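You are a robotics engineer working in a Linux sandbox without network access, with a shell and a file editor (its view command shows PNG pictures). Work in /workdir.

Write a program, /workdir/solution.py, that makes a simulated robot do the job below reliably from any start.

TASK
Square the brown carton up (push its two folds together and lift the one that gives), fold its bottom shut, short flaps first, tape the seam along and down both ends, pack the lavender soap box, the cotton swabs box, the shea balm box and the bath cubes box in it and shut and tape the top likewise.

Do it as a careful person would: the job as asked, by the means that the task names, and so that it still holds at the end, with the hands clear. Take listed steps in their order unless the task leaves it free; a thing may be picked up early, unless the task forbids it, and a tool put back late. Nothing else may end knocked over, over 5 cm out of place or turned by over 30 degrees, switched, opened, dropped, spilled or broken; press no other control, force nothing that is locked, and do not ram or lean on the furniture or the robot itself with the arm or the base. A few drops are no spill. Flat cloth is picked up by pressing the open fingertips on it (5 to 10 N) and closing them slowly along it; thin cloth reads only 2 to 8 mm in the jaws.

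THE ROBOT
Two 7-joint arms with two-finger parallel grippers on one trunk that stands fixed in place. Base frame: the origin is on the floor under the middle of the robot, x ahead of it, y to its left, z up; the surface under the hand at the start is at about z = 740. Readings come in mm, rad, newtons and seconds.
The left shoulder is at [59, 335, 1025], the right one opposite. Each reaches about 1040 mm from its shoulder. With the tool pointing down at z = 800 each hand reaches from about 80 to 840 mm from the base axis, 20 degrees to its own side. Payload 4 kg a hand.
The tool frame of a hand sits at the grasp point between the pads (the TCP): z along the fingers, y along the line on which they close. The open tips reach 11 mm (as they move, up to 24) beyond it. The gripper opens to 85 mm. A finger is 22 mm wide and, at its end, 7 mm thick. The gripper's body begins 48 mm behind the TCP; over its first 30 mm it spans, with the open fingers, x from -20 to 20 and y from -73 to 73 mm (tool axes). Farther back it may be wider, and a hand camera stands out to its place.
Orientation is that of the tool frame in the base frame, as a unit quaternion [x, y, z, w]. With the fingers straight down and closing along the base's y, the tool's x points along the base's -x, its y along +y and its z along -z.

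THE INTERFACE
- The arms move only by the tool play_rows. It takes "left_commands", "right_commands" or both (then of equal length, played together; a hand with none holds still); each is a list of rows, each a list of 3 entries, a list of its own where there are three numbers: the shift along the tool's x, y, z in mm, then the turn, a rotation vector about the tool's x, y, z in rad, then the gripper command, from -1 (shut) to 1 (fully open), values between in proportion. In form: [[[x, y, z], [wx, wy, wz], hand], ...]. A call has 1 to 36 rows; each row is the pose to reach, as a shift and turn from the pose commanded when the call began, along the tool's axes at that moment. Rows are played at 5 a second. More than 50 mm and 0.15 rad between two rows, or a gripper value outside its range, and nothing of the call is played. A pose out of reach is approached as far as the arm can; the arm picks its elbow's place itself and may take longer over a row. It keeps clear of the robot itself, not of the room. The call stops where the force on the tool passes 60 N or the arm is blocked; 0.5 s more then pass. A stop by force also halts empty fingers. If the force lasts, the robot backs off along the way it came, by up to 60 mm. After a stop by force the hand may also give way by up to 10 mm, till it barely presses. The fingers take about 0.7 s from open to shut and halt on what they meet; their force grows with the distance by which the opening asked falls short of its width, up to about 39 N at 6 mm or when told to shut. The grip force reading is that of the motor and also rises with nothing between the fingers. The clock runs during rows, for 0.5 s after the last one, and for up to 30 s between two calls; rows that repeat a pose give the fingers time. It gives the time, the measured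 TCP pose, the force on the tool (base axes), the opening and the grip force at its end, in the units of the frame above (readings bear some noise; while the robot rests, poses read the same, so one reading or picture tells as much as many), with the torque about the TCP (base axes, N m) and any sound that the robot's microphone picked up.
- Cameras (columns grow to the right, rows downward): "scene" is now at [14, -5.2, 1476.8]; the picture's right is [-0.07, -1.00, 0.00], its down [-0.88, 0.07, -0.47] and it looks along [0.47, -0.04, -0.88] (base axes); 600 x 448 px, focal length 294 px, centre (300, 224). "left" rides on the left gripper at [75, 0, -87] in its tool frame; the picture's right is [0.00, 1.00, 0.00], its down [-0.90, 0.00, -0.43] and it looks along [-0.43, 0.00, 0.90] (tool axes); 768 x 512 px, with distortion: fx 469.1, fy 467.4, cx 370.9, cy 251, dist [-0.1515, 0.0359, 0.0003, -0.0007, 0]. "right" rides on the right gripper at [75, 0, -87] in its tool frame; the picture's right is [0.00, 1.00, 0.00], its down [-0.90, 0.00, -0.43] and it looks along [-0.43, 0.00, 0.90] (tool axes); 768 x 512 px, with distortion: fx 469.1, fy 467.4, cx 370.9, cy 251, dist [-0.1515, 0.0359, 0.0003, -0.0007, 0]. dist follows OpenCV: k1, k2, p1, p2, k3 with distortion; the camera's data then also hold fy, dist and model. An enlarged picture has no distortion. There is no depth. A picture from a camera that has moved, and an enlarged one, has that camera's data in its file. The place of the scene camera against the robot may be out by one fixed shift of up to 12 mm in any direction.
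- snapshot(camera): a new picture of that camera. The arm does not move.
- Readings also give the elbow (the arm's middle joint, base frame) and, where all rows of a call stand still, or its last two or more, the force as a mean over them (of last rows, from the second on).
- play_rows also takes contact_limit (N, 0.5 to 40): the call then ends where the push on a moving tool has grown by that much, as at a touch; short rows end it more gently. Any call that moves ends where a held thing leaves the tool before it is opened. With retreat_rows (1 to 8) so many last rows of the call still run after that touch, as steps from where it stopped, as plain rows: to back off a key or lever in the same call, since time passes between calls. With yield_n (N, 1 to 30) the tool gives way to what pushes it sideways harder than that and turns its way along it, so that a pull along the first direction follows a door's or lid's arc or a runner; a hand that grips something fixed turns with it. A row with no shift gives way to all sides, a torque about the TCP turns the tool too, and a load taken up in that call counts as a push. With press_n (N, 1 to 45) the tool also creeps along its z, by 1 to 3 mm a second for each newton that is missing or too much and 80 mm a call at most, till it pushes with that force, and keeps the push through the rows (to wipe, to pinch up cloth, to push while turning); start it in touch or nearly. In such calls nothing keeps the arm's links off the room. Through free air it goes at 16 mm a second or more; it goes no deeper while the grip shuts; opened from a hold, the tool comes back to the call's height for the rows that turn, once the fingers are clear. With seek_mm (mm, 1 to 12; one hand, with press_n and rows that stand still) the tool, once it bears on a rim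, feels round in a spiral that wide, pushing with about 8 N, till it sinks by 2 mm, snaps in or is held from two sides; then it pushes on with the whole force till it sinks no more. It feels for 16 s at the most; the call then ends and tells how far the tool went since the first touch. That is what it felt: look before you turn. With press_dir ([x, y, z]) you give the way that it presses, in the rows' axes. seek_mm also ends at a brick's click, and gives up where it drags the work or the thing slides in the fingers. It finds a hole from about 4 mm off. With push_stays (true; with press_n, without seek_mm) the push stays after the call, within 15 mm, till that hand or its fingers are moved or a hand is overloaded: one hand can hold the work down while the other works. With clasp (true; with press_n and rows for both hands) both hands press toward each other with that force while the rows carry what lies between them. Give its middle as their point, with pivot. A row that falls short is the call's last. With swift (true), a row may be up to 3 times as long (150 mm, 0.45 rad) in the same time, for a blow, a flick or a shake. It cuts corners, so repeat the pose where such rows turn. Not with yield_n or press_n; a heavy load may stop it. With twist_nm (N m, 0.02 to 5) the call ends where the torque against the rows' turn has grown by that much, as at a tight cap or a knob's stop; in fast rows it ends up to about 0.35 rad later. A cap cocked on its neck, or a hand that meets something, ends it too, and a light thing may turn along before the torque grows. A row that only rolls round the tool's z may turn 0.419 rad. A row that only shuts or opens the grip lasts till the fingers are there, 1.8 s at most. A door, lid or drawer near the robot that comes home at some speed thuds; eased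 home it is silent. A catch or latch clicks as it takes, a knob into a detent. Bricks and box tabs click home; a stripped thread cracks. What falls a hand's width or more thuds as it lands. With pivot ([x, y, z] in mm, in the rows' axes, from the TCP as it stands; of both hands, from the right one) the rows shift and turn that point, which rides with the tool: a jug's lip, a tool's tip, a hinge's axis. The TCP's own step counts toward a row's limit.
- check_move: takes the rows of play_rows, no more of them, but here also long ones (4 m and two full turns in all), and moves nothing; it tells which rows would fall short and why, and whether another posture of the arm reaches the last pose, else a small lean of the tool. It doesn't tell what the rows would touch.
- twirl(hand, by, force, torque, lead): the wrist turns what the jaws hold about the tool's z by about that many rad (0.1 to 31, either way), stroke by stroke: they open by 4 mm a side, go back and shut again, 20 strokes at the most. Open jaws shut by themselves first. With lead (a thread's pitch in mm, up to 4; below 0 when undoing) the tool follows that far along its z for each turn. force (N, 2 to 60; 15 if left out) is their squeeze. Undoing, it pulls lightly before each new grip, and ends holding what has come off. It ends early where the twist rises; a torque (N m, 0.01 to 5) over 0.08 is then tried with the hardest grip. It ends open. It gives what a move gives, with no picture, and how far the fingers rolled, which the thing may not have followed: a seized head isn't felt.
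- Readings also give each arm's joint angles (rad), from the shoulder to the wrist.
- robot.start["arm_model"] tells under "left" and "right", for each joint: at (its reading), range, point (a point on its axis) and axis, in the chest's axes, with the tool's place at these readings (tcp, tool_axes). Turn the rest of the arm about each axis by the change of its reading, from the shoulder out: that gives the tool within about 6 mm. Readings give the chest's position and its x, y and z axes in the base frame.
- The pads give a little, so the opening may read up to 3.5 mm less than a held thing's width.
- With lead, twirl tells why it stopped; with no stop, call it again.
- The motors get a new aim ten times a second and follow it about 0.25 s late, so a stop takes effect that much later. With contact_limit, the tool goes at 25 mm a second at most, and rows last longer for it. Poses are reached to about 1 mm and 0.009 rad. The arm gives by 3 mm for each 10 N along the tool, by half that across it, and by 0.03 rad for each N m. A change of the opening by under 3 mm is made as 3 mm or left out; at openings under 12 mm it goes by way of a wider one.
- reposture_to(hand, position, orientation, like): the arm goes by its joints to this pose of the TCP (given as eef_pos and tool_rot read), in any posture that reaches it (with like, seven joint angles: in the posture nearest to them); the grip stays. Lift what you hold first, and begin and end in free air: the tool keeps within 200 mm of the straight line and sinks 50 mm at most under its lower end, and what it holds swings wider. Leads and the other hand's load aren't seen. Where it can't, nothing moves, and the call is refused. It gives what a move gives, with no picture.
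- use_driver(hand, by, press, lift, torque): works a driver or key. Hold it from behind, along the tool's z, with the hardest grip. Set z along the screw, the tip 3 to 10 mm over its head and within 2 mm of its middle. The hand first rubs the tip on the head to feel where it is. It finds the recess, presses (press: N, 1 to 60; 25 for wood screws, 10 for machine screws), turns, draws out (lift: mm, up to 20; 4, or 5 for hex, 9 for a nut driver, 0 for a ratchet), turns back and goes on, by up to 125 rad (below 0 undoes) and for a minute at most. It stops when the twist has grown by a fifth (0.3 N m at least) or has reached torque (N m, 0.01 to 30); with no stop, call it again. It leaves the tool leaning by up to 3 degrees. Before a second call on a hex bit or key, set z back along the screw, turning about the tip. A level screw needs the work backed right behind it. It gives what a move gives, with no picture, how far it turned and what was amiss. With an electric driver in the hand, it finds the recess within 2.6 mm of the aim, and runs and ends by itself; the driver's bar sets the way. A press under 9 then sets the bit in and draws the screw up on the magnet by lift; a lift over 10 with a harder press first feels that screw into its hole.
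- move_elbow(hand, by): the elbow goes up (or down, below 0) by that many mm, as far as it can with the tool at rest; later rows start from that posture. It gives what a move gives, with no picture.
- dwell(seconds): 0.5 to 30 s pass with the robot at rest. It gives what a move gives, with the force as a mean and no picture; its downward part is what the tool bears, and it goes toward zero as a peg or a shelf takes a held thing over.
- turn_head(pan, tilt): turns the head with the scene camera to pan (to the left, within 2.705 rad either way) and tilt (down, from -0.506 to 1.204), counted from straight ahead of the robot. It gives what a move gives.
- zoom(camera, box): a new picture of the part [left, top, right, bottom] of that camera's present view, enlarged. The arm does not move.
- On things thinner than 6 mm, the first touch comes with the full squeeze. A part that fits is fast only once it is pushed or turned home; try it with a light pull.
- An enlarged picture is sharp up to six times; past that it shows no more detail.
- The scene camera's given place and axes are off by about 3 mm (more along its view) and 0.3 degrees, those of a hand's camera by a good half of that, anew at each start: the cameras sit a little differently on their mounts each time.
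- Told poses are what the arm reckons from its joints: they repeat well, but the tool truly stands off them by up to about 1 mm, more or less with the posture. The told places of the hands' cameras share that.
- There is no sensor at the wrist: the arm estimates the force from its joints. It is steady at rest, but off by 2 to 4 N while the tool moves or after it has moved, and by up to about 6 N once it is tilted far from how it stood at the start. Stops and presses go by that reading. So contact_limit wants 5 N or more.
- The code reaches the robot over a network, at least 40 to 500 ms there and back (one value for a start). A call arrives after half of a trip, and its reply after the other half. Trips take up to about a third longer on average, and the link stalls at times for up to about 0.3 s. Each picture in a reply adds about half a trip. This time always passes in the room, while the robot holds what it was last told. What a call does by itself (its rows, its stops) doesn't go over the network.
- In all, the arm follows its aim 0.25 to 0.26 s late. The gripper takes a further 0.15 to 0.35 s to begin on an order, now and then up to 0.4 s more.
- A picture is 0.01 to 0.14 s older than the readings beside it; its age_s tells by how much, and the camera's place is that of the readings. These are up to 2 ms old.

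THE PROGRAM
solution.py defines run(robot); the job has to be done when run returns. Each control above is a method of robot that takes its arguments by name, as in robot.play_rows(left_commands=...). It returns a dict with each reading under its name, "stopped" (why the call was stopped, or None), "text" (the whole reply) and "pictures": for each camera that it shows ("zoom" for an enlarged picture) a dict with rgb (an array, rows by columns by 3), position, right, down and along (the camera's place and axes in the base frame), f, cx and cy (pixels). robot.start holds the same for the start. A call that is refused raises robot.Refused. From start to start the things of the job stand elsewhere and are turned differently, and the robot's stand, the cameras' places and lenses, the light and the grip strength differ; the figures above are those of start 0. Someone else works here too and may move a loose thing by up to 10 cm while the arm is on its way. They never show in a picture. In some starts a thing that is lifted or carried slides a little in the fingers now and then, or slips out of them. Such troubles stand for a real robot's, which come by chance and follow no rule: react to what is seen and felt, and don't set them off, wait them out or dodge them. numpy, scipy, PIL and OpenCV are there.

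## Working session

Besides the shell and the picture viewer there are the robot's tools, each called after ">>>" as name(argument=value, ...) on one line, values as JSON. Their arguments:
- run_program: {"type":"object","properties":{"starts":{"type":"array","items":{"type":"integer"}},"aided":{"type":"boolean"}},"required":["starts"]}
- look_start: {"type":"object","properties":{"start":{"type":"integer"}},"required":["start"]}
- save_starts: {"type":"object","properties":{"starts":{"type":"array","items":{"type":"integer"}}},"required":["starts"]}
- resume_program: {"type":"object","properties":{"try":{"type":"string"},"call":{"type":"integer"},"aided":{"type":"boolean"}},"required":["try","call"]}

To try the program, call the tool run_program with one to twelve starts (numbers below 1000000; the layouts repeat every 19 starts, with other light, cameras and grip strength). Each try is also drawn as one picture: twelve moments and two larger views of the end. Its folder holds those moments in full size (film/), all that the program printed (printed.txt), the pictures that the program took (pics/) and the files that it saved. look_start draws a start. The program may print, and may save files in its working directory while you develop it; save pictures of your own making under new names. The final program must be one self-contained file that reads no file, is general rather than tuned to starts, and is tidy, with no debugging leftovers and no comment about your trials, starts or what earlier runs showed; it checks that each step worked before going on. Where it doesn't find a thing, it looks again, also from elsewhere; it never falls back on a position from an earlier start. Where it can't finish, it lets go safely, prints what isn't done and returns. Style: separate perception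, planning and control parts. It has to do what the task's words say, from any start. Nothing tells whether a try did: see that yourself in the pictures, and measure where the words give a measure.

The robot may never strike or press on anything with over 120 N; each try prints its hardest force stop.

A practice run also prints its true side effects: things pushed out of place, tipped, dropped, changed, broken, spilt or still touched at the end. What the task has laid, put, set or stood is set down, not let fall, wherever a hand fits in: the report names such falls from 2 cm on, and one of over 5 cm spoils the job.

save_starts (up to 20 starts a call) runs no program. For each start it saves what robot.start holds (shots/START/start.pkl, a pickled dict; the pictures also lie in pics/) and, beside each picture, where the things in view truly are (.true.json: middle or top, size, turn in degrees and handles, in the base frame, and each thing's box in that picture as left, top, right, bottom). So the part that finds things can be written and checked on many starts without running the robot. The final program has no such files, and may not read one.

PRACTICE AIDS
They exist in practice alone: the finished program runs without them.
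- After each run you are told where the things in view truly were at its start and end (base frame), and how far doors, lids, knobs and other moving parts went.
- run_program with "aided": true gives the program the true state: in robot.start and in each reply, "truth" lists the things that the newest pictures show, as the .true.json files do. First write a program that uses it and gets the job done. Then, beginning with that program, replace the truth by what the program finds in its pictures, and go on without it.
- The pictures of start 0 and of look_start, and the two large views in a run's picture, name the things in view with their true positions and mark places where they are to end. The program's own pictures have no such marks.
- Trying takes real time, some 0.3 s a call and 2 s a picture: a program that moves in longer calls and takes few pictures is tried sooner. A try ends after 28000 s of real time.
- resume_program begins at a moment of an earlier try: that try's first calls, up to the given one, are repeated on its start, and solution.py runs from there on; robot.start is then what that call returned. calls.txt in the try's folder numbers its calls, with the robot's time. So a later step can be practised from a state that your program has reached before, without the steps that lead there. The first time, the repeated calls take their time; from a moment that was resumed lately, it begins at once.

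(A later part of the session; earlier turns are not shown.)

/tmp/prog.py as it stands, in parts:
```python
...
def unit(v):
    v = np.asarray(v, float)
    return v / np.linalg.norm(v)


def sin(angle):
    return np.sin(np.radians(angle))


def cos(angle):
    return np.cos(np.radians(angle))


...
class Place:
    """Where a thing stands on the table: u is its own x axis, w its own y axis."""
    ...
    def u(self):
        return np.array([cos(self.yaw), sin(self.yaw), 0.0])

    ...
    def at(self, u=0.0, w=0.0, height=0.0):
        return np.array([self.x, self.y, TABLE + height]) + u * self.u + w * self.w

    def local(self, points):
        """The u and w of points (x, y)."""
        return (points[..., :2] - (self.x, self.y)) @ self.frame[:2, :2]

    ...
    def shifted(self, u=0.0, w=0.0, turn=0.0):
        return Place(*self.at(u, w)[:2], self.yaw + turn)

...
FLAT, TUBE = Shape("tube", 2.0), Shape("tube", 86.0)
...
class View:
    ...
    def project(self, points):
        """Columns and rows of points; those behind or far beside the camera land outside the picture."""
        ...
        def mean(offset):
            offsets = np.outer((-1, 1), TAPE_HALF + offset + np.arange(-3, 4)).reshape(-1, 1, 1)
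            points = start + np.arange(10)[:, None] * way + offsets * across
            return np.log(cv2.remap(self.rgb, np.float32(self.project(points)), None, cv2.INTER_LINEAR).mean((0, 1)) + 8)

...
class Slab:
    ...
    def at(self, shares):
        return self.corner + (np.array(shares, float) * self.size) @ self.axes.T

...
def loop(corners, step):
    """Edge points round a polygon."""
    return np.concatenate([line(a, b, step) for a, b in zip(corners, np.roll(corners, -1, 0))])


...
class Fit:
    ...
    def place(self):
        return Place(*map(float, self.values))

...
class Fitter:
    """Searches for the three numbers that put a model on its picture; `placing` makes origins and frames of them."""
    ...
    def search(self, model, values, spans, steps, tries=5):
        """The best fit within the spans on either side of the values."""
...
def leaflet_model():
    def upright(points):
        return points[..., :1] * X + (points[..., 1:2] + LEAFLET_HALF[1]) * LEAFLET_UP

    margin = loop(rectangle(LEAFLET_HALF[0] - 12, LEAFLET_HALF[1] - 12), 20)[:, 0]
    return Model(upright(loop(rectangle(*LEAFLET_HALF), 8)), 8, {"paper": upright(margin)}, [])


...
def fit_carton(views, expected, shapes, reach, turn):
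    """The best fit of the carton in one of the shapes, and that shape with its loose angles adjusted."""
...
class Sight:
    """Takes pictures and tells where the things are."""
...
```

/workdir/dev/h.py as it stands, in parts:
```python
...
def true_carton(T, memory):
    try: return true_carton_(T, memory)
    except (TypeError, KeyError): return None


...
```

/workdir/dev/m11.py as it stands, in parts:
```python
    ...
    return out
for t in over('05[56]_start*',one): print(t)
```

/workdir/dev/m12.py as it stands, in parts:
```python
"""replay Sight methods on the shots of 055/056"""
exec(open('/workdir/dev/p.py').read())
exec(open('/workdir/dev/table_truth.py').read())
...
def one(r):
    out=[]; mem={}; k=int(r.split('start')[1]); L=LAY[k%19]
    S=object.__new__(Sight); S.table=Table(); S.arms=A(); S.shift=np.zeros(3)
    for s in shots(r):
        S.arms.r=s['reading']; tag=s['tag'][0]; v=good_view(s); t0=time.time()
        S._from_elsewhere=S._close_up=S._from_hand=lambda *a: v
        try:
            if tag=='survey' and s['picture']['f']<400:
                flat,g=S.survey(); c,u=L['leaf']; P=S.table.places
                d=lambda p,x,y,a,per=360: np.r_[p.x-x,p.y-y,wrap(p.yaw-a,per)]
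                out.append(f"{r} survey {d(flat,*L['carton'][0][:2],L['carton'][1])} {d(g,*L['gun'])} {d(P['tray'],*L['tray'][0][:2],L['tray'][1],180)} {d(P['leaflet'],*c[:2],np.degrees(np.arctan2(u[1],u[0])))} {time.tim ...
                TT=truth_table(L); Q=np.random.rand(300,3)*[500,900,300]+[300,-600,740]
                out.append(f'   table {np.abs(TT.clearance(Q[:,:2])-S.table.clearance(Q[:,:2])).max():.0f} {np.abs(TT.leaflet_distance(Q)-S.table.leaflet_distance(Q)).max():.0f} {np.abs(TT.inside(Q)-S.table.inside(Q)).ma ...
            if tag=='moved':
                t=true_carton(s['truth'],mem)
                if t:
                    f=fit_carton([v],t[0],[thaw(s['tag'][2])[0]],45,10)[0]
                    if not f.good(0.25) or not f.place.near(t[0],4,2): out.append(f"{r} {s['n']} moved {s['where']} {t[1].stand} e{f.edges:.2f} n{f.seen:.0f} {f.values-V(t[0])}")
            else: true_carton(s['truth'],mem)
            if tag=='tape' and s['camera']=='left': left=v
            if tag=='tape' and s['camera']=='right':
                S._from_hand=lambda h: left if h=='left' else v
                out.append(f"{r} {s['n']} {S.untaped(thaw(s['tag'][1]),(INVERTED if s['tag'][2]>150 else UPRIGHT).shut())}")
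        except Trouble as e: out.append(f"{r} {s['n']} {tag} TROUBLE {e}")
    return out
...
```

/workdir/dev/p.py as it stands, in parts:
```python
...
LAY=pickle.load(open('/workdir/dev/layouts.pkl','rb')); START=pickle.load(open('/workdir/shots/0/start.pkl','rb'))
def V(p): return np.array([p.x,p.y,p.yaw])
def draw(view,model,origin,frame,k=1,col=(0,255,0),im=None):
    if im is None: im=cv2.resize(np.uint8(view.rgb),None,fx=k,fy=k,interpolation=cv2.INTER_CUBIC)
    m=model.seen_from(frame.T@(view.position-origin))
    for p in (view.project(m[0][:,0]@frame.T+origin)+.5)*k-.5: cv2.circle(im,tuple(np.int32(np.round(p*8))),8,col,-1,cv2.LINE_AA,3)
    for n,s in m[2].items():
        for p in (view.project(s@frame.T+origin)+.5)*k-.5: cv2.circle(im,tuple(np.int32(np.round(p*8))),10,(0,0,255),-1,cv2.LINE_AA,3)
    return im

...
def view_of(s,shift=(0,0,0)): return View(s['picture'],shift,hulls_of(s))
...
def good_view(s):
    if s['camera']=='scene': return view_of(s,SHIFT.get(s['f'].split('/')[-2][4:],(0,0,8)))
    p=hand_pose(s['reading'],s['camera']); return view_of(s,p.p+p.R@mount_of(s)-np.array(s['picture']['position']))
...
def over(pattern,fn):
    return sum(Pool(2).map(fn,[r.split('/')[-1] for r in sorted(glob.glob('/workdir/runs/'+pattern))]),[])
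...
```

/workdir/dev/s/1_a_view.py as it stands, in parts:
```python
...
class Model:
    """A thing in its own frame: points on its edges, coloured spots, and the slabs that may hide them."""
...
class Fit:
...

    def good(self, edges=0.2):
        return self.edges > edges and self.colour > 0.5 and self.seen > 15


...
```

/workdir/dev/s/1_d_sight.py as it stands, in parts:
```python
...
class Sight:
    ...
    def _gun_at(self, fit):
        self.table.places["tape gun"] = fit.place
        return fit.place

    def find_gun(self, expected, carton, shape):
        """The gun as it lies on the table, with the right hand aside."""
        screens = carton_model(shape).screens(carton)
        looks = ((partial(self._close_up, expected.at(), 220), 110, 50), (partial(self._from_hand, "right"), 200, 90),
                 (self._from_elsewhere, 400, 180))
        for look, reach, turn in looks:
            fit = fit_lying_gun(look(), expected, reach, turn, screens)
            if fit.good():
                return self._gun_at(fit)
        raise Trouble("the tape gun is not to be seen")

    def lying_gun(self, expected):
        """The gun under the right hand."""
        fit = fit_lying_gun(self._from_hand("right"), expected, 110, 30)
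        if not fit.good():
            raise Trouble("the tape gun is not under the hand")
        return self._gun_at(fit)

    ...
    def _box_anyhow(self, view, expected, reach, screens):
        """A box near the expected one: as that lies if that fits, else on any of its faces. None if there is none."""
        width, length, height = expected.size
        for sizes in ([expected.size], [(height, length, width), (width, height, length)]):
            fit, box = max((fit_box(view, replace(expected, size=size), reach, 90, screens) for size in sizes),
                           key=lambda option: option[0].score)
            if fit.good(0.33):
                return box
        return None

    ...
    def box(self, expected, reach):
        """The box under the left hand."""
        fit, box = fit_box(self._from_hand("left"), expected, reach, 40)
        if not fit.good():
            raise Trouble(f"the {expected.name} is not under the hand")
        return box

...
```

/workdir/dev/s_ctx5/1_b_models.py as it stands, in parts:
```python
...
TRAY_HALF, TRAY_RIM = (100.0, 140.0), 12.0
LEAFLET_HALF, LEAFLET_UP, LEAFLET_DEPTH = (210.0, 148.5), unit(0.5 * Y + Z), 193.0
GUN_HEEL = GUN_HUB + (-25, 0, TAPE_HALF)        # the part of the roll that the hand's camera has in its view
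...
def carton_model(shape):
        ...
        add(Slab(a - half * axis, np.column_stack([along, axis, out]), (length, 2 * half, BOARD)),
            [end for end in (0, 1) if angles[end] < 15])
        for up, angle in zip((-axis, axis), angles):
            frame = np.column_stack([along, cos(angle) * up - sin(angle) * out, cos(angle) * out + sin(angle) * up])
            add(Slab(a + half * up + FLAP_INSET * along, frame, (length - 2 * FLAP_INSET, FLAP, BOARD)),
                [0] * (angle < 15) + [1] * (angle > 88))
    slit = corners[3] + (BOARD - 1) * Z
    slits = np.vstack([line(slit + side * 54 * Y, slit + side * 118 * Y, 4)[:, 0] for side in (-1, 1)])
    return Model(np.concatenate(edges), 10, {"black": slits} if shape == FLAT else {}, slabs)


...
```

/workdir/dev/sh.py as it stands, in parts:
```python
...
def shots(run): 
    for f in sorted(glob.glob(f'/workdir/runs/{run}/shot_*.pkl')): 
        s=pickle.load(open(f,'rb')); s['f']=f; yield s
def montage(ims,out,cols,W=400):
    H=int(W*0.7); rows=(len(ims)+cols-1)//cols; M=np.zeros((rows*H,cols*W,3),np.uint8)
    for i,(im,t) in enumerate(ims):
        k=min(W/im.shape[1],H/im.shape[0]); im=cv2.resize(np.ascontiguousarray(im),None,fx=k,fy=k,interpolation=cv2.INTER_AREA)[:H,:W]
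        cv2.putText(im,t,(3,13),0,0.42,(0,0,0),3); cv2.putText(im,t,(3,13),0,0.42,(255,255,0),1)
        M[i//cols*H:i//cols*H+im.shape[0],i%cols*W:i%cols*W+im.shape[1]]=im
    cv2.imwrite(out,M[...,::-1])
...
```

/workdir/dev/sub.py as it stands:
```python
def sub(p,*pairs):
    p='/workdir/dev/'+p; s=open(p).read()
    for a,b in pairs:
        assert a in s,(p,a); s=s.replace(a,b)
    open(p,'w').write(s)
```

```bash
cd /workdir; export OMP_NUM_THREADS=1; cat > /tmp/t.py <<'E'
exec(open('/workdir/dev/p.py').read())
def one(r):
    out=[]; k=int(r.split('start')[1]); L=LAY[k%19]
    for s in shots(r):
        v=good_view(s); t=true_carton(s['truth'],{})
        if s['n']>16: break
        if not t or t[1]!=FLAT: continue
        if s['tag'][0]=='survey' and s['picture']['f']<400:
            v=view_of(s); o=f'{r[9:]} wide'
            for name,(model,h,*search) in Sight.SEARCHES.items():
                if name=='carton': model=replace(model,spots={})
                f=Fitter([v],partial(on_table,height=h)).search(model,*search); o+=f' {name[:4]} e{f.edges:.2f} c{f.colour:.2f} n{f.seen:.0f}'+(f' {f.values-V(t[0])}' if name=='carton' else '')
            out.append(o)
        elif s['tag'][0] in('carton','moved','align'):
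            f=fit_carton([v],t[0],[FLAT],45,10)[0]; out.append(f"    {s['tag'][0]} {s['camera']} e{f.edges:.2f} c{f.colour:.2f} n{f.seen:.0f} s{f.score:.0f} {t[0].local(f.place.at())}")
    return [' '.join(out[:1])+'\n'+' '.join(x.strip() for x in out[1:])]
for t in over('05[56]_start*',one): print(t)
E
python3 /tmp/t.py
```

```text
0 wide cart e0.34 c1.00 n134 [-12.2   9.5  -0.5] tape e0.43 c0.81 n238 tray e0.41 c0.76 n102 leaf e0.49 c0.81 n173 tabl e0.73 c0.53 n79
carton scene e0.49 c0.09 n134 s25 [-0.5 -0.3] align scene e0.49 c0.35 n134 s34 [-0.5 -0.3] align left e0.38 c1.00 n45 s9 [0.2 0. ] align right e0.57 c1.00 n64 s25 [ 0.  -0.2] moved scene e0.48 c0.50 n103 s29 [-0.5 -0.3]
12 wide cart e0.34 c1.00 n136 [-8.   4.5 -0.3] tape e0.49 c0.94 n236 tray e0.42 c0.98 n105 leaf e0.31 c0.95 n163 tabl e0.78 c0.88 n73
12 wide cart e0.35 c1.00 n136 [-8.   4.5 -0.3] tape e0.49 c0.94 n236 tray e0.42 c0.98 n105 leaf e0.31 c0.96 n163 tabl e0.78 c0.88 n73
7 wide cart e0.35 c1.00 n140 [-7.   6.8  0.5] tape e0.44 c0.88 n244 tray e0.47 c0.90 n105 leaf e0.38 c0.98 n170 tabl e0.78 c0.86 n73
carton scene e0.50 c0.04 n140 s27 [-0.2 -0.5] align scene e0.45 c0.38 n118 s27 [-0.2 -0.5] align left e0.42 c1.00 n45 s10 [-0.6 -1.4] align right e0.50 c1.00 n65 s20 [-0.9 -1. ]
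1 wide cart e0.32 c1.00 n139 [-8.2  6.5 -0.1] tape e0.39 c0.75 n236 tray e0.46 c0.93 n104 leaf e0.35 c0.67 n164 tabl e0.59 c0.73 n78
carton scene e0.49 c0.24 n139 s32 [-0.8 -0.2] align scene e0.48 c0.57 n139 s41 [-1.  -0.3] align left e0.38 c1.00 n45 s8 [0.6 0. ] align right e0.52 c1.00 n66 s21 [-1.1 -0.6]
10 wide cart e0.34 c1.00 n140 [ 1.8 -0.5 -0.8] tape e0.41 c0.84 n246 tray e0.43 c0.89 n101 leaf e0.43 c0.24 n175 tabl e0.75 c0.71 n76
carton scene e0.46 c0.47 n140 s36 [-0.8  0.1] align scene e0.45 c0.87 n137 s47 [-0.8  0.1] align left e0.39 c1.00 n45 s9 [-1.1  0.4] align right e0.45 c1.00 n64 s16 [-1.2 -0.7] moved scene e0.49 c0.91 n103 s44 [-0.5 -0.1]
12 wide cart e0.34 c1.00 n136 [-8.   4.5 -0.3] tape e0.49 c0.94 n236 tray e0.42 c0.98 n105 leaf e0.31 c0.95 n163 tabl e0.78 c0.88 n73
carton scene e0.47 c0.18 n136 s26 [ 1.  -0.5] align scene e0.43 c0.50 n133 s31 [ 1.  -0.5] align left e0.33 c1.00 n45 s6 [-0.3  0.5] align right e0.48 c1.00 n65 s19 [ 0.5 -0.2] moved scene e0.44 c0.41 n95 s21 [ 1.  -0.5]
16 wide cart e0.38 c1.00 n140 [-1.2  2.5 -0.1] tape e0.47 c0.85 n257 tray e0.43 c0.95 n103 leaf e0.51 c0.61 n175 tabl e0.55 c0.54 n78
carton scene e0.47 c0.14 n140 s26 [-0.7 -0.3] align scene e0.48 c0.48 n135 s37 [-0.7 -0.3] align left e0.40 c1.00 n45 s10 [-0.7 -0.5] align right e0.43 c1.00 n65 s15 [-1.5  0.9] moved scene e0.47 c0.61 n97 s28 [-0.7 -0.3]
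17 wide cart e0.33 c1.00 n133 [-7.8 -3.2  0.8] tape e0.44 c0.92 n233 tray e0.47 c0.98 n105 leaf e0.44 c0.90 n173 tabl e0.66 c0.51 n78
carton scene e0.49 c0.35 n133 s33 [-0.8  0.8] align scene e0.49 c0.67 n120 s40 [-0.8  0.8] align left e0.41 c1.00 n45 s10 [0. 0.] align right e0.46 c1.00 n66 s18 [-0.1  0.6] moved scene e0.48 c0.43 n97 s26 [-1.   1.1]
18 wide cart e0.40 c1.00 n135 [-6.5  2.5 -0.5] tape e0.49 c0.90 n247 tray e0.46 c0.97 n95 leaf e0.39 c0.47 n170 tabl e0.71 c0.55 n78
carton scene e0.48 c0.50 n135 s38 [0.1 0.5] align scene e0.47 c0.81 n135 s46 [0.1 0.5] align left e0.45 c1.00 n45 s12 [-0.9  0.6] align right e0.46 c1.00 n65 s17 [-0.6  1.1] moved scene e0.48 c0.86 n96 s33 [0.1 0.5]
2 wide cart e0.33 c1.00 n138 [-3.5 -1.8  0.3] tape e0.41 c0.91 n240 tray e0.46 c0.92 n104 leaf e0.46 c0.99 n175 tabl e0.66 c0.84 n76
carton scene e0.40 c0.73 n138 s35 [0.4 0.3] align scene e0.39 c0.55 n138 s28 [0.4 0.3] align left e0.37 c1.00 n45 s8 [ 0.  -1.5] align right e0.52 c1.00 n65 s21 [-1.  -0.3]
26 wide cart e0.33 c1.00 n140 [-4.   9.2  0.2] tape e0.39 c0.83 n244 tray e0.47 c0.90 n105 leaf e0.29 c0.77 n171 tabl e0.76 c0.81 n75
carton scene e0.48 c0.21 n140 s30 [ 0.  -0.6] align scene e0.44 c0.52 n124 s30 [ 0.3 -0.7] align left e0.44 c1.00 n45 s11 [ 0.2 -0.1] align right e0.41 c1.00 n65 s14 [-2.4 -0.6] moved scene e0.46 c0.32 n92 s21 [ 0.  -0.6]


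8 wide cart e0.34 c1.00 n135 [-5.5 10.8  0.2] tape e0.44 c0.93 n219 tray e0.40 c0.94 n109 leaf e0.40 c0.99 n167 tabl e0.76 c0.91 n73
carton scene e0.47 c0.06 n136 s22 [ 1. -0.] align scene e0.47 c0.49 n124 s33 [ 1. -0.] align left e0.35 c1.00 n45 s7 [-0.5  0.5] align right e0.57 c1.00 n65 s24 [-0.  -0.2] moved scene e0.46 c0.13 n97 s19 [ 1. -0.]
```

```bash
cd /workdir; export OMP_NUM_THREADS=1; python3 - <<'E'
exec(open('dev/sub.py').read())
sub('s/1_b_models.py',('''    return Model(np.concatenate(edges), 10, {"black": slits} if shape == FLAT else {}, slabs)''',
'''    spots = {"black": slits, "kraft": slits + np.outer(np.resize((-12, 12), len(slits)), X)} if shape == FLAT else {}
    return Model(np.concatenate(edges), 10, spots, slabs)'''))
sub('s/1_a_view.py',('''    def good(self, edges=0.2):
        return self.edges > edges and self.colour > 0.5 and self.seen > 15''','''    def good(self, edges=0.2, colour=0.0):
        return self.edges > edges and self.colour >= colour and self.seen > 15'''))
sub('s/1_d_sight.py',
('''screens)
            if fit.good():
                return self._gun_at(fit)''','''screens)
            if fit.good(colour=0.5):
                return self._gun_at(fit)'''),
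('''110, 30)
        if not fit.good():''','''110, 30)
        if not fit.good(colour=0.5):'''),
('fit.good(0.33)','fit.good(0.3, 0.55)'),
('''reach, 40)
        if not fit.good():''','''reach, 40)
        if not fit.good(0.25, 0.55):'''))
E
sed -i "s/if name=='carton': model=replace(model,spots={})/pass/; s/f=fit_carton(\[v\],t\[0\],\[FLAT\],45,10)/f=fit_carton([v],t[0].shifted(11,-9,2),[FLAT],135,30)/" /tmp/t.py; python3 /tmp/t.py | cut -c1-260; python3 dev/m12.py '056_start*' | grep -v '\[\]'
```

```text
0 wide cart e0.24 c0.60 n85 [-311.5 -256.     3.3] tape e0.43 c0.81 n238 tray e0.41 c0.76 n102 leaf e0.49 c0.81 n173 tabl e0.73 c0.53 n79
carton scene e0.49 c0.09 n134 s26 [-0.5 -0.3] align scene e0.49 c0.36 n134 s34 [-0.5 -0.3] align left e0.39 c1.00 n45 s9 [ 0.1 -0. ] align right e0.57 c1.00 n64 s24 [-0.1 -0.4] moved scene e0.48 c0.50 n103 s29 [-0.5 -0.3]
12 wide cart e0.34 c0.03 n136 [-8.   4.5 -0.3] tape e0.49 c0.94 n236 tray e0.42 c0.98 n105 leaf e0.31 c0.95 n163 tabl e0.78 c0.88 n73
12 wide cart e0.35 c0.03 n136 [-8.   4.5 -0.3] tape e0.49 c0.94 n236 tray e0.42 c0.98 n105 leaf e0.31 c0.96 n163 tabl e0.78 c0.88 n73
7 wide cart e0.35 c0.03 n140 [-7.   6.8  0.5] tape e0.44 c0.88 n244 tray e0.47 c0.90 n105 leaf e0.38 c0.98 n170 tabl e0.78 c0.86 n73
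carton scene e0.50 c0.04 n140 s27 [ 0.  -0.3] align scene e0.45 c0.39 n118 s27 [ 0.  -0.3] align left e0.42 c1.00 n45 s10 [-0.7 -1.3] align right e0.50 c1.00 n65 s20 [-0.8 -1. ]
1 wide cart e0.32 c0.03 n139 [-8.2  6.5 -0.1] tape e0.39 c0.75 n236 tray e0.46 c0.93 n104 leaf e0.35 c0.67 n164 tabl e0.59 c0.73 n78
carton scene e0.49 c0.24 n139 s32 [-0.9 -0.4] align scene e0.48 c0.57 n139 s42 [-0.9 -0.4] align left e0.38 c1.00 n45 s8 [ 0.7 -0.3] align right e0.51 c1.00 n66 s21 [-1.3 -0.6]
10 wide cart e0.34 c0.03 n140 [ 1.8 -0.5 -0.8] tape e0.41 c0.84 n246 tray e0.43 c0.89 n101 leaf e0.43 c0.24 n175 tabl e0.75 c0.71 n76
carton scene e0.46 c0.47 n140 s36 [-0.7  0.2] align scene e0.45 c0.87 n137 s47 [-0.7  0.2] align left e0.39 c1.00 n45 s9 [-1.   0.4] align right e0.45 c1.00 n64 s17 [-1.3 -0.8] moved scene e0.50 c0.91 n103 s44 [-0.7  0. ]
12 wide cart e0.34 c0.03 n136 [-8.   4.5 -0.3] tape e0.49 c0.94 n236 tray e0.42 c0.98 n105 leaf e0.31 c0.95 n163 tabl e0.78 c0.88 n73
carton scene e0.47 c0.18 n136 s26 [ 1.  -0.5] align scene e0.43 c0.50 n133 s31 [ 1.  -0.5] align left e0.33 c1.00 n45 s6 [-0.2  0.7] align right e0.48 c1.00 n65 s19 [ 0.5 -0.2] moved scene e0.44 c0.41 n95 s21 [ 1.  -0.5]
16 wide cart e0.38 c0.03 n140 [-1.2  2.5 -0.1] tape e0.47 c0.85 n257 tray e0.43 c0.95 n103 leaf e0.51 c0.61 n175 tabl e0.55 c0.54 n78
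carton scene e0.47 c0.15 n140 s26 [-0.6 -0.3] align scene e0.48 c0.48 n135 s37 [-0.7 -0.3] align left e0.40 c1.00 n45 s9 [-0.7 -0.5] align right e0.43 c1.00 n65 s16 [-1.5  1.1] moved scene e0.47 c0.61 n97 s29 [-0.5 -0.2]
17 wide cart e0.33 c0.03 n133 [-7.8 -3.2  0.8] tape e0.44 c0.92 n233 tray e0.47 c0.98 n105 leaf e0.44 c0.90 n173 tabl e0.66 c0.51 n78
carton scene e0.49 c0.34 n133 s33 [-0.8  0.8] align scene e0.49 c0.67 n120 s40 [-0.8  0.8] align left e0.40 c1.00 n45 s10 [0.1 0.1] align right e0.46 c1.00 n66 s18 [-0.2  0.6] moved scene e0.48 c0.44 n97 s26 [-0.8  1.1]
18 wide cart e0.40 c0.03 n135 [-6.5  2.5 -0.5] tape e0.49 c0.90 n247 tray e0.46 c0.97 n95 leaf e0.39 c0.47 n170 tabl e0.71 c0.55 n78
carton scene e0.48 c0.50 n135 s37 [-0.   0.7] align scene e0.47 c0.81 n135 s46 [-0.1  0.4] align left e0.45 c1.00 n45 s11 [-0.7  0.7] align right e0.38 c1.00 n67 s12 [5.3 1.4] moved scene e0.48 c0.86 n96 s33 [-0.1  0.5]
2 wide cart e0.33 c0.03 n138 [-3.5 -1.8  0.3] tape e0.41 c0.91 n240 tray e0.46 c0.92 n104 leaf e0.46 c0.99 n175 tabl e0.66 c0.84 n76
carton scene e0.40 c0.73 n138 s35 [0.4 0.2] align scene e0.39 c0.55 n138 s28 [0.4 0.2] align left e0.37 c1.00 n45 s8 [ 0.  -1.4] align right e0.52 c1.00 n65 s21 [-0.9 -0.4]
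26 wide cart e0.33 c0.03 n140 [-4.   9.2  0.2] tape e0.39 c0.83 n244 tray e0.47 c0.90 n105 leaf e0.29 c0.77 n171 tabl e0.76 c0.81 n75
carton scene e0.48 c0.21 n140 s30 [ 0.1 -0.6] align scene e0.44 c0.52 n124 s30 [-0.  -0.9] align left e0.44 c1.00 n45 s11 [ 0.3 -0.2] align right e0.42 c1.00 n65 s15 [-3.1 -2.2] moved scene e0.46 c0.32 n92 s21 [ 0.1 -0.6]


8 wide cart e0.34 c0.03 n135 [-5.5 10.8  0.2] tape e0.44 c0.93 n219 tray e0.40 c0.94 n109 leaf e0.40 c0.99 n167 tabl e0.76 c0.91 n73
carton scene e0.47 c0.07 n136 s22 [0.9 0.2] align scene e0.47 c0.49 n124 s33 [0.9 0.2] align left e0.35 c1.00 n45 s7 [-0.4  0.6] align right e0.56 c1.00 n65 s24 [ 6.4 -0.3] moved scene e0.46 c0.13 n97 s19 [0.9 0.2]
056_start1 survey [ 0.8  0.  -0.9] [ -4.2   9.  -11.6] [ 3.   2.  -1.3] [16.1  5.  -0.9] 3s
   table 38 18 4
056_start10 survey [ 1.2  1.  -0.8] [  2.2   1.5 -13.6] [2.2 0.5 0.1] [19.   0.2 -1.2] 3s
   table 29 21 5
056_start12 survey [-0.5  0.  -0.2] [-1.5 -1.8  0.2] [-2.2 -0.8 -0.1] [15.8  1.6 -0.4] 3s
   table 21 17 7
056_start12 147 ['the end wall on the left']
056_start16 survey [ 0.2  1.  -0.1] [  1.  -14.2   0.8] [ 1.8 -0.5  0.3] [ 6.4 -3.6 -0.1] 3s
   table 17 7 3
056_start16 66 moved confirm:1019<fold_short_flaps:1194 inverted e0.28 n215 [-2.5 -3.5 -0.1]
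056_start17 survey [-308.5 -181.2  -18.2] [ 1.5 -0.8 -0.3] [-4.5 -1.5  0.4] [ 5.5 13.6  1.8] 3s
   table 18 20 36
056_start18 survey [ 0.8  0.8 -0.4] [ 0.5  5.2 -1.2] [ 0.5 -1.   0.2] [17.4  2.3 -0.9] 3s
   table 23 18 21
056_start2 survey [ 0.2 -1.   0.3] [-5.5  1.  -9.7] [-2.5 -3.2 -0. ] [18.  -3.6 -0.1] 3s
   table 27 17 4
056_start26 survey [-0.8  1.2  0.2] [27.8 -8.8 -7.2] [-1.2 -2.  -0.3] [19.   3.4 -0.3] 3s
   table 27 18 6
056_start4 survey [-3.5 -5.  -0.4] [-4.5 -8.5 -0.3] [-4.  -4.5 -0.2] [16.   0.3 -0.6] 3s
   table 20 16 35
056_start4 survey [-3.2 -5.8 -0.2] [-4.5 -8.5 -0.3] [-4.  -4.5 -0.2] [16.   0.3 -0.6] 3s
   table 21 17 35
056_start8 survey [ 0.8 -0.2  0. ] [29.8  8.2  0. ] [ 0.  -0.2  0.1] [17.1  0.6 -0.8] 3s
   table 24 18 0
```

```bash
cd /workdir; export OMP_NUM_THREADS=1; cat > /tmp/t2.py <<'E'
exec(open('/workdir/dev/p.py').read())
ims=[]
for r,n in (('056_start12',5),('056_start8',5)):
    for s in shots(r):
        if s['tag'][0]=='tape' and s['camera']=='right' or s['tag'][0]=='survey' and s['picture']['f']<400:
            v=good_view(s); L=LAY[int(r.split('start')[1])]; c,u=L['leaf']; P=Place(c[0],c[1],np.degrees(np.arctan2(u[1],u[0])))
            k=1 if s['camera']!='scene' else 3
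            im=draw(v,leaflet_model(),P.at(),P.frame,k)
            if k==3:
                m=np.int32(v.project(P.at(0,60,120))*3); im=im[max(0,m[1]-256):max(0,m[1]-256)+512,m[0]-384:m[0]+384]
            ims.append((im,r))
montage(ims[:2]+ims[3:5],'/workdir/v/a.png',2,700)
E
python3 /tmp/t2.py
```

```text
(no output)
```

View /workdir/v/a.png

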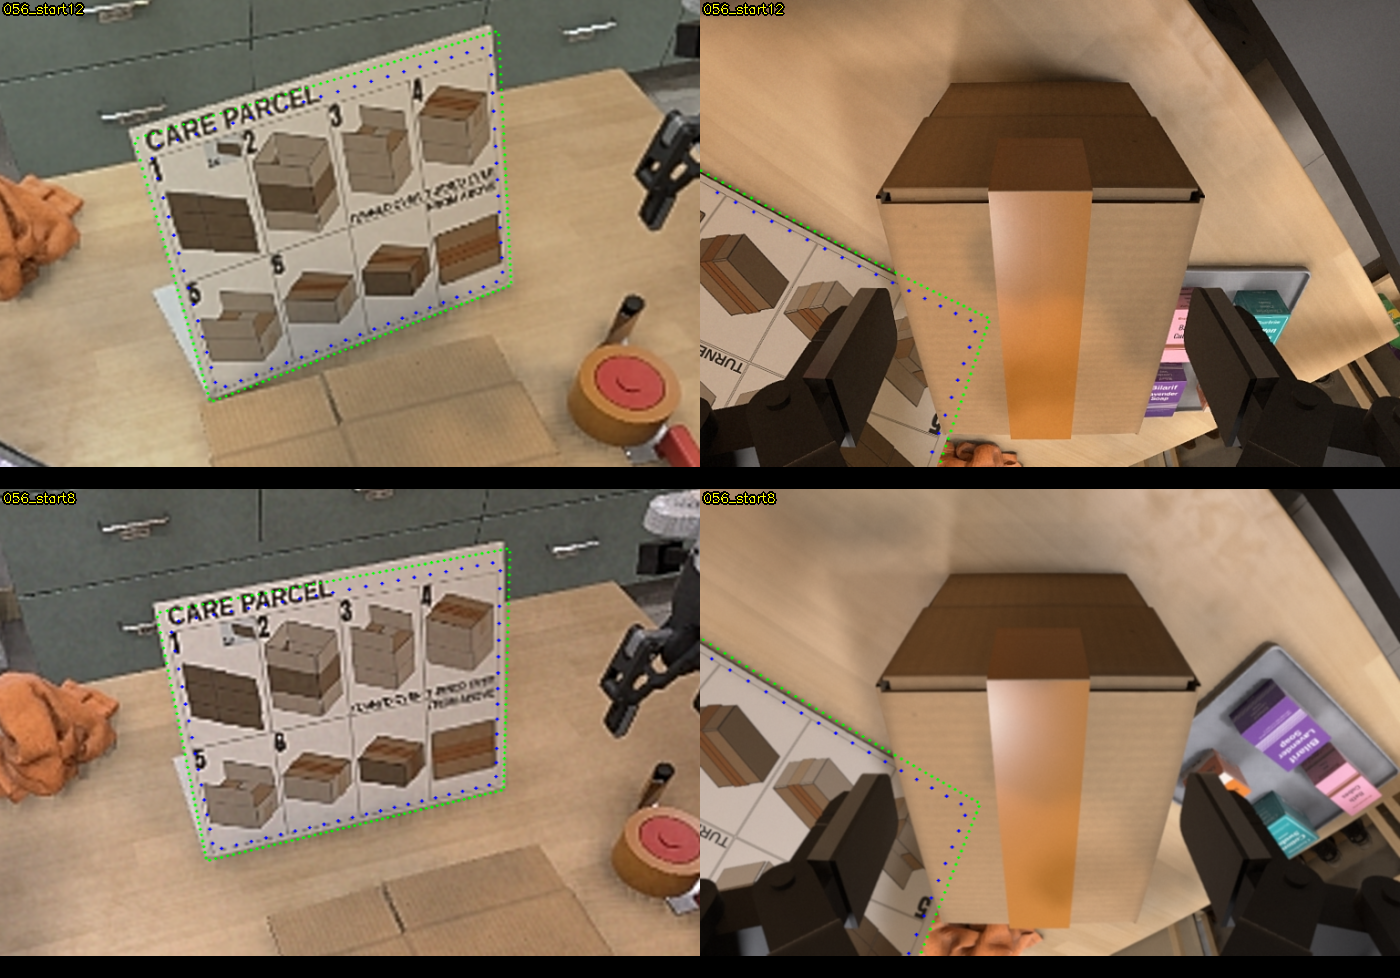

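```bash
cd /workdir; export OMP_NUM_THREADS=1; cat > /tmp/t2.py <<'E'
exec(open('/workdir/dev/p.py').read())
D=[]
for r in sorted(glob.glob('/workdir/runs/056_start*')):
    r=r.split('/')[-1]
    if r.endswith('t4'): continue
    s=next(shots(r)); v=good_view(s); t=s['truth']['carton leaflet']; P=Place(*t['centre'][:2],t['yaw']).shifted(0,-96.5); D.append((v,P,t))
print(D[0][2])
for y0,z0 in ((0,2),(3,3)):
  for y in (133,140,146,152,158,166):
    C=np.array([(-210,y0,z0),(210,y0,z0),(210,y,265),(-210,y,265.)]); m=Model(loop(C,8),8,{},[])
    F=[(Fitter([v]).search(m,P.values,(25,25,4),(6,6,2)),P) for v,P,_ in D]
    E=np.array([np.r_[P.local(f.place.at()),f.place.yaw-P.yaw,f.edges*10] for f,P in F]); print(y0,y,E.mean(0),E.std(0))
E
python3 /tmp/t2.py
```

```text
Traceback (most recent call last):
  File "/tmp/t2.py", line 6, in <module>
    s=next(shots(r)); v=good_view(s); t=s['truth']['carton leaflet']; P=Place(*t['centre'][:2],t['yaw']).shifted(0,-96.5); D.append((v,P,t))
                                        ~~~~~~~~~~^^^^^^^^^^^^^^^^^^
KeyError: 'carton leaflet'
```

```bash
cd /workdir; export OMP_NUM_THREADS=1; sed -i "s/t=s\['truth'\]\['carton leaflet'\];/t=LAY[int(r.split('start')[1])%19]['T'].get('carton leaflet') or s['truth'].get('carton leaflet')\n    if not t: continue\n   /" /tmp/t2.py; python3 /tmp/t2.py
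```

```text
{'name': 'carton leaflet', 'centre': [808.0, -184.0, 873.0], 'size': [420.0, 193.0, 265.0], 'yaw': -72.0, 'tilt': 0, 'foot_top_z': [740.0, 1005.0], 'box': [288, 88, 394, 183]}
0 133 [-0.5 17.6 -0.7  3.3] [1.  5.2 0.4 0.3]
0 140 [-0.1 10.3 -0.8  3.6] [1.1 1.1 0.5 0.4]
0 146 [ 0.3  4.9 -0.5  4.6] [0.6 1.  0.4 0.5]
0 152 [ 0.6  1.5 -0.4  4.8] [0.5 0.9 0.3 0.6]
0 158 [ 0.2 -3.4 -0.5  4. ] [1.3 1.9 0.5 0.5]
0 166 [ -0.7 -13.2  -0.6   3.7] [1.2 1.1 0.4 0.5]
3 133 [-0.7 17.3 -0.7  3.2] [1.5 6.6 0.3 0.3]
3 140 [ 0.2 10.7 -0.6  3.4] [0.7 3.6 0.4 0.4]
3 146 [ 0.   3.8 -0.6  4. ] [0.9 0.7 0.4 0.5]
3 152 [ 0.3 -0.1 -0.5  4.8] [0.5 1.1 0.3 0.6]
3 158 [ 0.4 -3.7 -0.5  4.6] [0.8 1.1 0.3 0.6]
3 166 [ -0.4 -12.9  -0.5   3.7] [1.2 1.3 0.3 0.5]
```

```bash
cd /workdir; export OMP_NUM_THREADS=1; python3 - <<'E'
exec(open('dev/sub.py').read())
sub('s/1_b_models.py',('(210.0, 148.5), unit(0.5 * Y + Z)','(210.0, 153.0), sin(30) * Y + cos(30) * Z'),
('slits + np.outer(np.resize((-12, 12), len(slits)), X)','slits + 4 * Z + np.outer(np.resize((-12, 12), len(slits)), X)'))
E
python3 /tmp/t.py | cut -c1-230;  python3 dev/m12.py '056_start*' | grep  'survey'
```

```text
0 wide cart e0.34 c0.51 n134 [-12.2   9.5  -0.5] tape e0.43 c0.81 n238 tray e0.41 c0.76 n102 leaf e0.34 c0.86 n174 tabl e0.73 c0.53 n79
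carton scene e0.49 c0.54 n134 s42 [-0.5 -0.3] align scene e0.49 c0.67 n134 s50 [-0.5 -0.3] align left e0.37 c1.00 n45 s11 [-0.5 -0.3] align right e0.57 c1.00 n64 s24 [-0.1 -0.4] moved scene e0.48 c0.74 n103 s42 [-0.3 -0.3]
12 wide cart e0.34 c0.51 n136 [-8.   4.5 -0.3] tape e0.49 c0.94 n236 tray e0.42 c0.98 n105 leaf e0.31 c0.95 n165 tabl e0.78 c0.88 n73
12 wide cart e0.35 c0.51 n136 [-8.   4.5 -0.3] tape e0.49 c0.94 n236 tray e0.42 c0.98 n105 leaf e0.31 c0.95 n165 tabl e0.78 c0.88 n73
7 wide cart e0.35 c0.51 n140 [-7.   6.8  0.5] tape e0.44 c0.88 n244 tray e0.47 c0.90 n105 leaf e0.35 c0.98 n173 tabl e0.78 c0.86 n73
carton scene e0.50 c0.51 n140 s43 [ 0.  -0.3] align scene e0.45 c0.68 n118 s39 [ 0.  -0.3] align left e0.42 c1.00 n45 s11 [-0.7 -1.3] align right e0.50 c1.00 n65 s20 [-0.8 -1. ]
1 wide cart e0.32 c0.51 n139 [-8.2  6.5 -0.1] tape e0.39 c0.75 n236 tray e0.46 c0.93 n104 leaf e0.20 c0.73 n165 tabl e0.59 c0.73 n78
carton scene e0.49 c0.61 n139 s48 [-0.9 -0.4] align scene e0.48 c0.78 n139 s58 [-0.9 -0.4] align left e0.38 c1.00 n45 s8 [ 0.7 -0.3] align right e0.51 c1.00 n66 s21 [-1.3 -0.6]
10 wide cart e0.34 c0.51 n140 [ 1.8 -0.5 -0.8] tape e0.41 c0.84 n246 tray e0.43 c0.89 n101 leaf e0.40 c0.21 n177 tabl e0.75 c0.71 n76
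carton scene e0.46 c0.73 n140 s52 [-0.7  0.2] align scene e0.45 c0.93 n137 s63 [-0.7  0.2] align left e0.39 c1.00 n45 s9 [-1.   0.4] align right e0.45 c1.00 n64 s17 [-1.3 -0.8] moved scene e0.50 c0.95 n103 s57 [-0.7  0. ]
12 wide cart e0.34 c0.51 n136 [-8.   4.5 -0.3] tape e0.49 c0.94 n236 tray e0.42 c0.98 n105 leaf e0.31 c0.95 n165 tabl e0.78 c0.88 n73
carton scene e0.47 c0.58 n136 s42 [ 1.  -0.5] align scene e0.43 c0.75 n133 s47 [ 1.  -0.5] align left e0.19 c1.00 n45 s8 [ -10.5 -103.6] align right e0.48 c1.00 n65 s19 [ 0.5 -0.2] moved scene e0.44 c0.69 n95 s29 [ 1.  -0.5]
16 wide cart e0.38 c0.51 n140 [-1.2  2.5 -0.1] tape e0.47 c0.85 n257 tray e0.43 c0.95 n103 leaf e0.40 c0.60 n178 tabl e0.55 c0.54 n78
carton scene e0.47 c0.57 n140 s42 [-0.6 -0.3] align scene e0.48 c0.74 n135 s53 [-0.7 -0.3] align left e0.21 c1.00 n46 s9 [-9.2 -1. ] align right e0.43 c1.00 n65 s16 [-1.5  1.1] moved scene e0.47 c0.81 n97 s39 [-0.5 -0.2]
17 wide cart e0.33 c0.51 n133 [-7.8 -3.2  0.8] tape e0.44 c0.92 n233 tray e0.47 c0.98 n105 leaf e0.41 c0.86 n175 tabl e0.66 c0.51 n78
carton scene e0.49 c0.67 n133 s49 [-0.8  0.8] align scene e0.49 c0.83 n120 s55 [-0.8  0.8] align left e0.40 c1.00 n45 s10 [0.1 0.1] align right e0.46 c1.00 n66 s18 [-0.2  0.6] moved scene e0.48 c0.71 n97 s34 [-0.8  1.1]
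18 wide cart e0.40 c0.51 n135 [-6.5  2.5 -0.5] tape e0.49 c0.90 n247 tray e0.46 c0.97 n95 leaf e0.41 c0.41 n172 tabl e0.71 c0.55 n78
carton scene e0.48 c0.75 n135 s53 [-0.   0.7] align scene e0.47 c0.90 n135 s62 [-0.1  0.4] align left e0.44 c1.00 n45 s12 [-1.2  0.6] align right e0.38 c1.00 n67 s12 [5.3 1.4] moved scene e0.48 c0.93 n96 s41 [-0.1  0.4]
2 wide cart e0.33 c0.51 n138 [-3.5 -1.8  0.3] tape e0.41 c0.91 n240 tray e0.46 c0.92 n104 leaf e0.41 c0.99 n178 tabl e0.66 c0.84 n76
carton scene e0.40 c0.86 n138 s51 [0.4 0.2] align scene e0.39 c0.77 n138 s44 [0.4 0.2] align left e0.18 c1.00 n46 s7 [-6.4 -1. ] align right e0.52 c1.00 n65 s21 [-0.9 -0.4]
26 wide cart e0.33 c0.51 n140 [-4.   9.2  0.2] tape e0.39 c0.83 n244 tray e0.47 c0.90 n105 leaf e0.33 c0.79 n173 tabl e0.76 c0.81 n75
carton scene e0.48 c0.60 n140 s46 [ 0.1 -0.6] align scene e0.44 c0.75 n124 s43 [-0.  -0.9] align left e0.44 c1.00 n45 s11 [ 0.3 -0.2] align right e0.42 c1.00 n65 s15 [-3.1 -2.2] moved scene e0.46 c0.65 n92 s29 [ 0.1 -0.6]


8 wide cart e0.34 c0.51 n135 [-5.5 10.8  0.2] tape e0.44 c0.93 n219 tray e0.40 c0.94 n109 leaf e0.33 c0.98 n169 tabl e0.76 c0.91 n73
carton scene e0.47 c0.53 n136 s38 [0.9 0.2] align scene e0.47 c0.74 n124 s47 [0.9 0.2] align left e0.19 c1.00 n46 s8 [ -6.6 -60.3] align right e0.56 c1.00 n65 s24 [ 6.4 -0.3] moved scene e0.46 c0.55 n97 s27 [0.9 0.2]
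056_start1 survey [ 0.8  0.  -0.9] [ -4.2   9.  -11.6] [ 3.   2.  -1.3] [ 1.1 -0.5 -1.1] 3s
056_start10 survey [ 1.2  1.  -0.8] [  2.2   1.5 -13.6] [2.2 0.5 0.1] [ 2.4 -1.2 -0.7] 3s
056_start12 survey [-0.5  0.  -0.2] [-1.5 -1.8  0.2] [-2.2 -0.8 -0.1] [-1.4 -0.5 -0.7] 3s
056_start16 survey [ 0.2  1.  -0.1] [  1.  -14.2   0.8] [ 1.8 -0.5  0.3] [ 1.8 -1.6 -0.1] 3s
056_start17 survey [0.  2.2 0.9] [ 1.5 -0.8 -0.3] [-4.5 -1.5  0.4] [-9.  14.1  1.9] 3s
056_start18 survey [ 0.8  0.8 -0.4] [ 0.5  5.2 -1.2] [ 0.5 -1.   0.2] [ 1.1  0.6 -1. ] 3s
056_start2 survey [ 0.2 -1.   0.3] [-5.5  1.  -9.7] [-2.5 -3.2 -0. ] [ 1.2 -2.1  0.2] 3s
056_start26 survey [-0.8  1.2  0.2] [27.8 -8.8 -7.2] [-1.2 -2.  -0.3] [ 1.2  0.2 -0.3] 3s
056_start4 survey [-3.5 -5.  -0.4] [-4.5 -8.5 -0.3] [-4.  -4.5 -0.2] [-1.7 -4.3 -0.6] 3s
056_start4 survey [-3.2 -5.8 -0.2] [-4.5 -8.5 -0.3] [-4.  -4.5 -0.2] [-1.7 -4.3 -0.6] 3s
056_start8 survey [ 0.8 -0.2  0. ] [29.8  8.2  0. ] [ 0.  -0.2  0.1] [ 0.2  0.  -0.4] 3s
```

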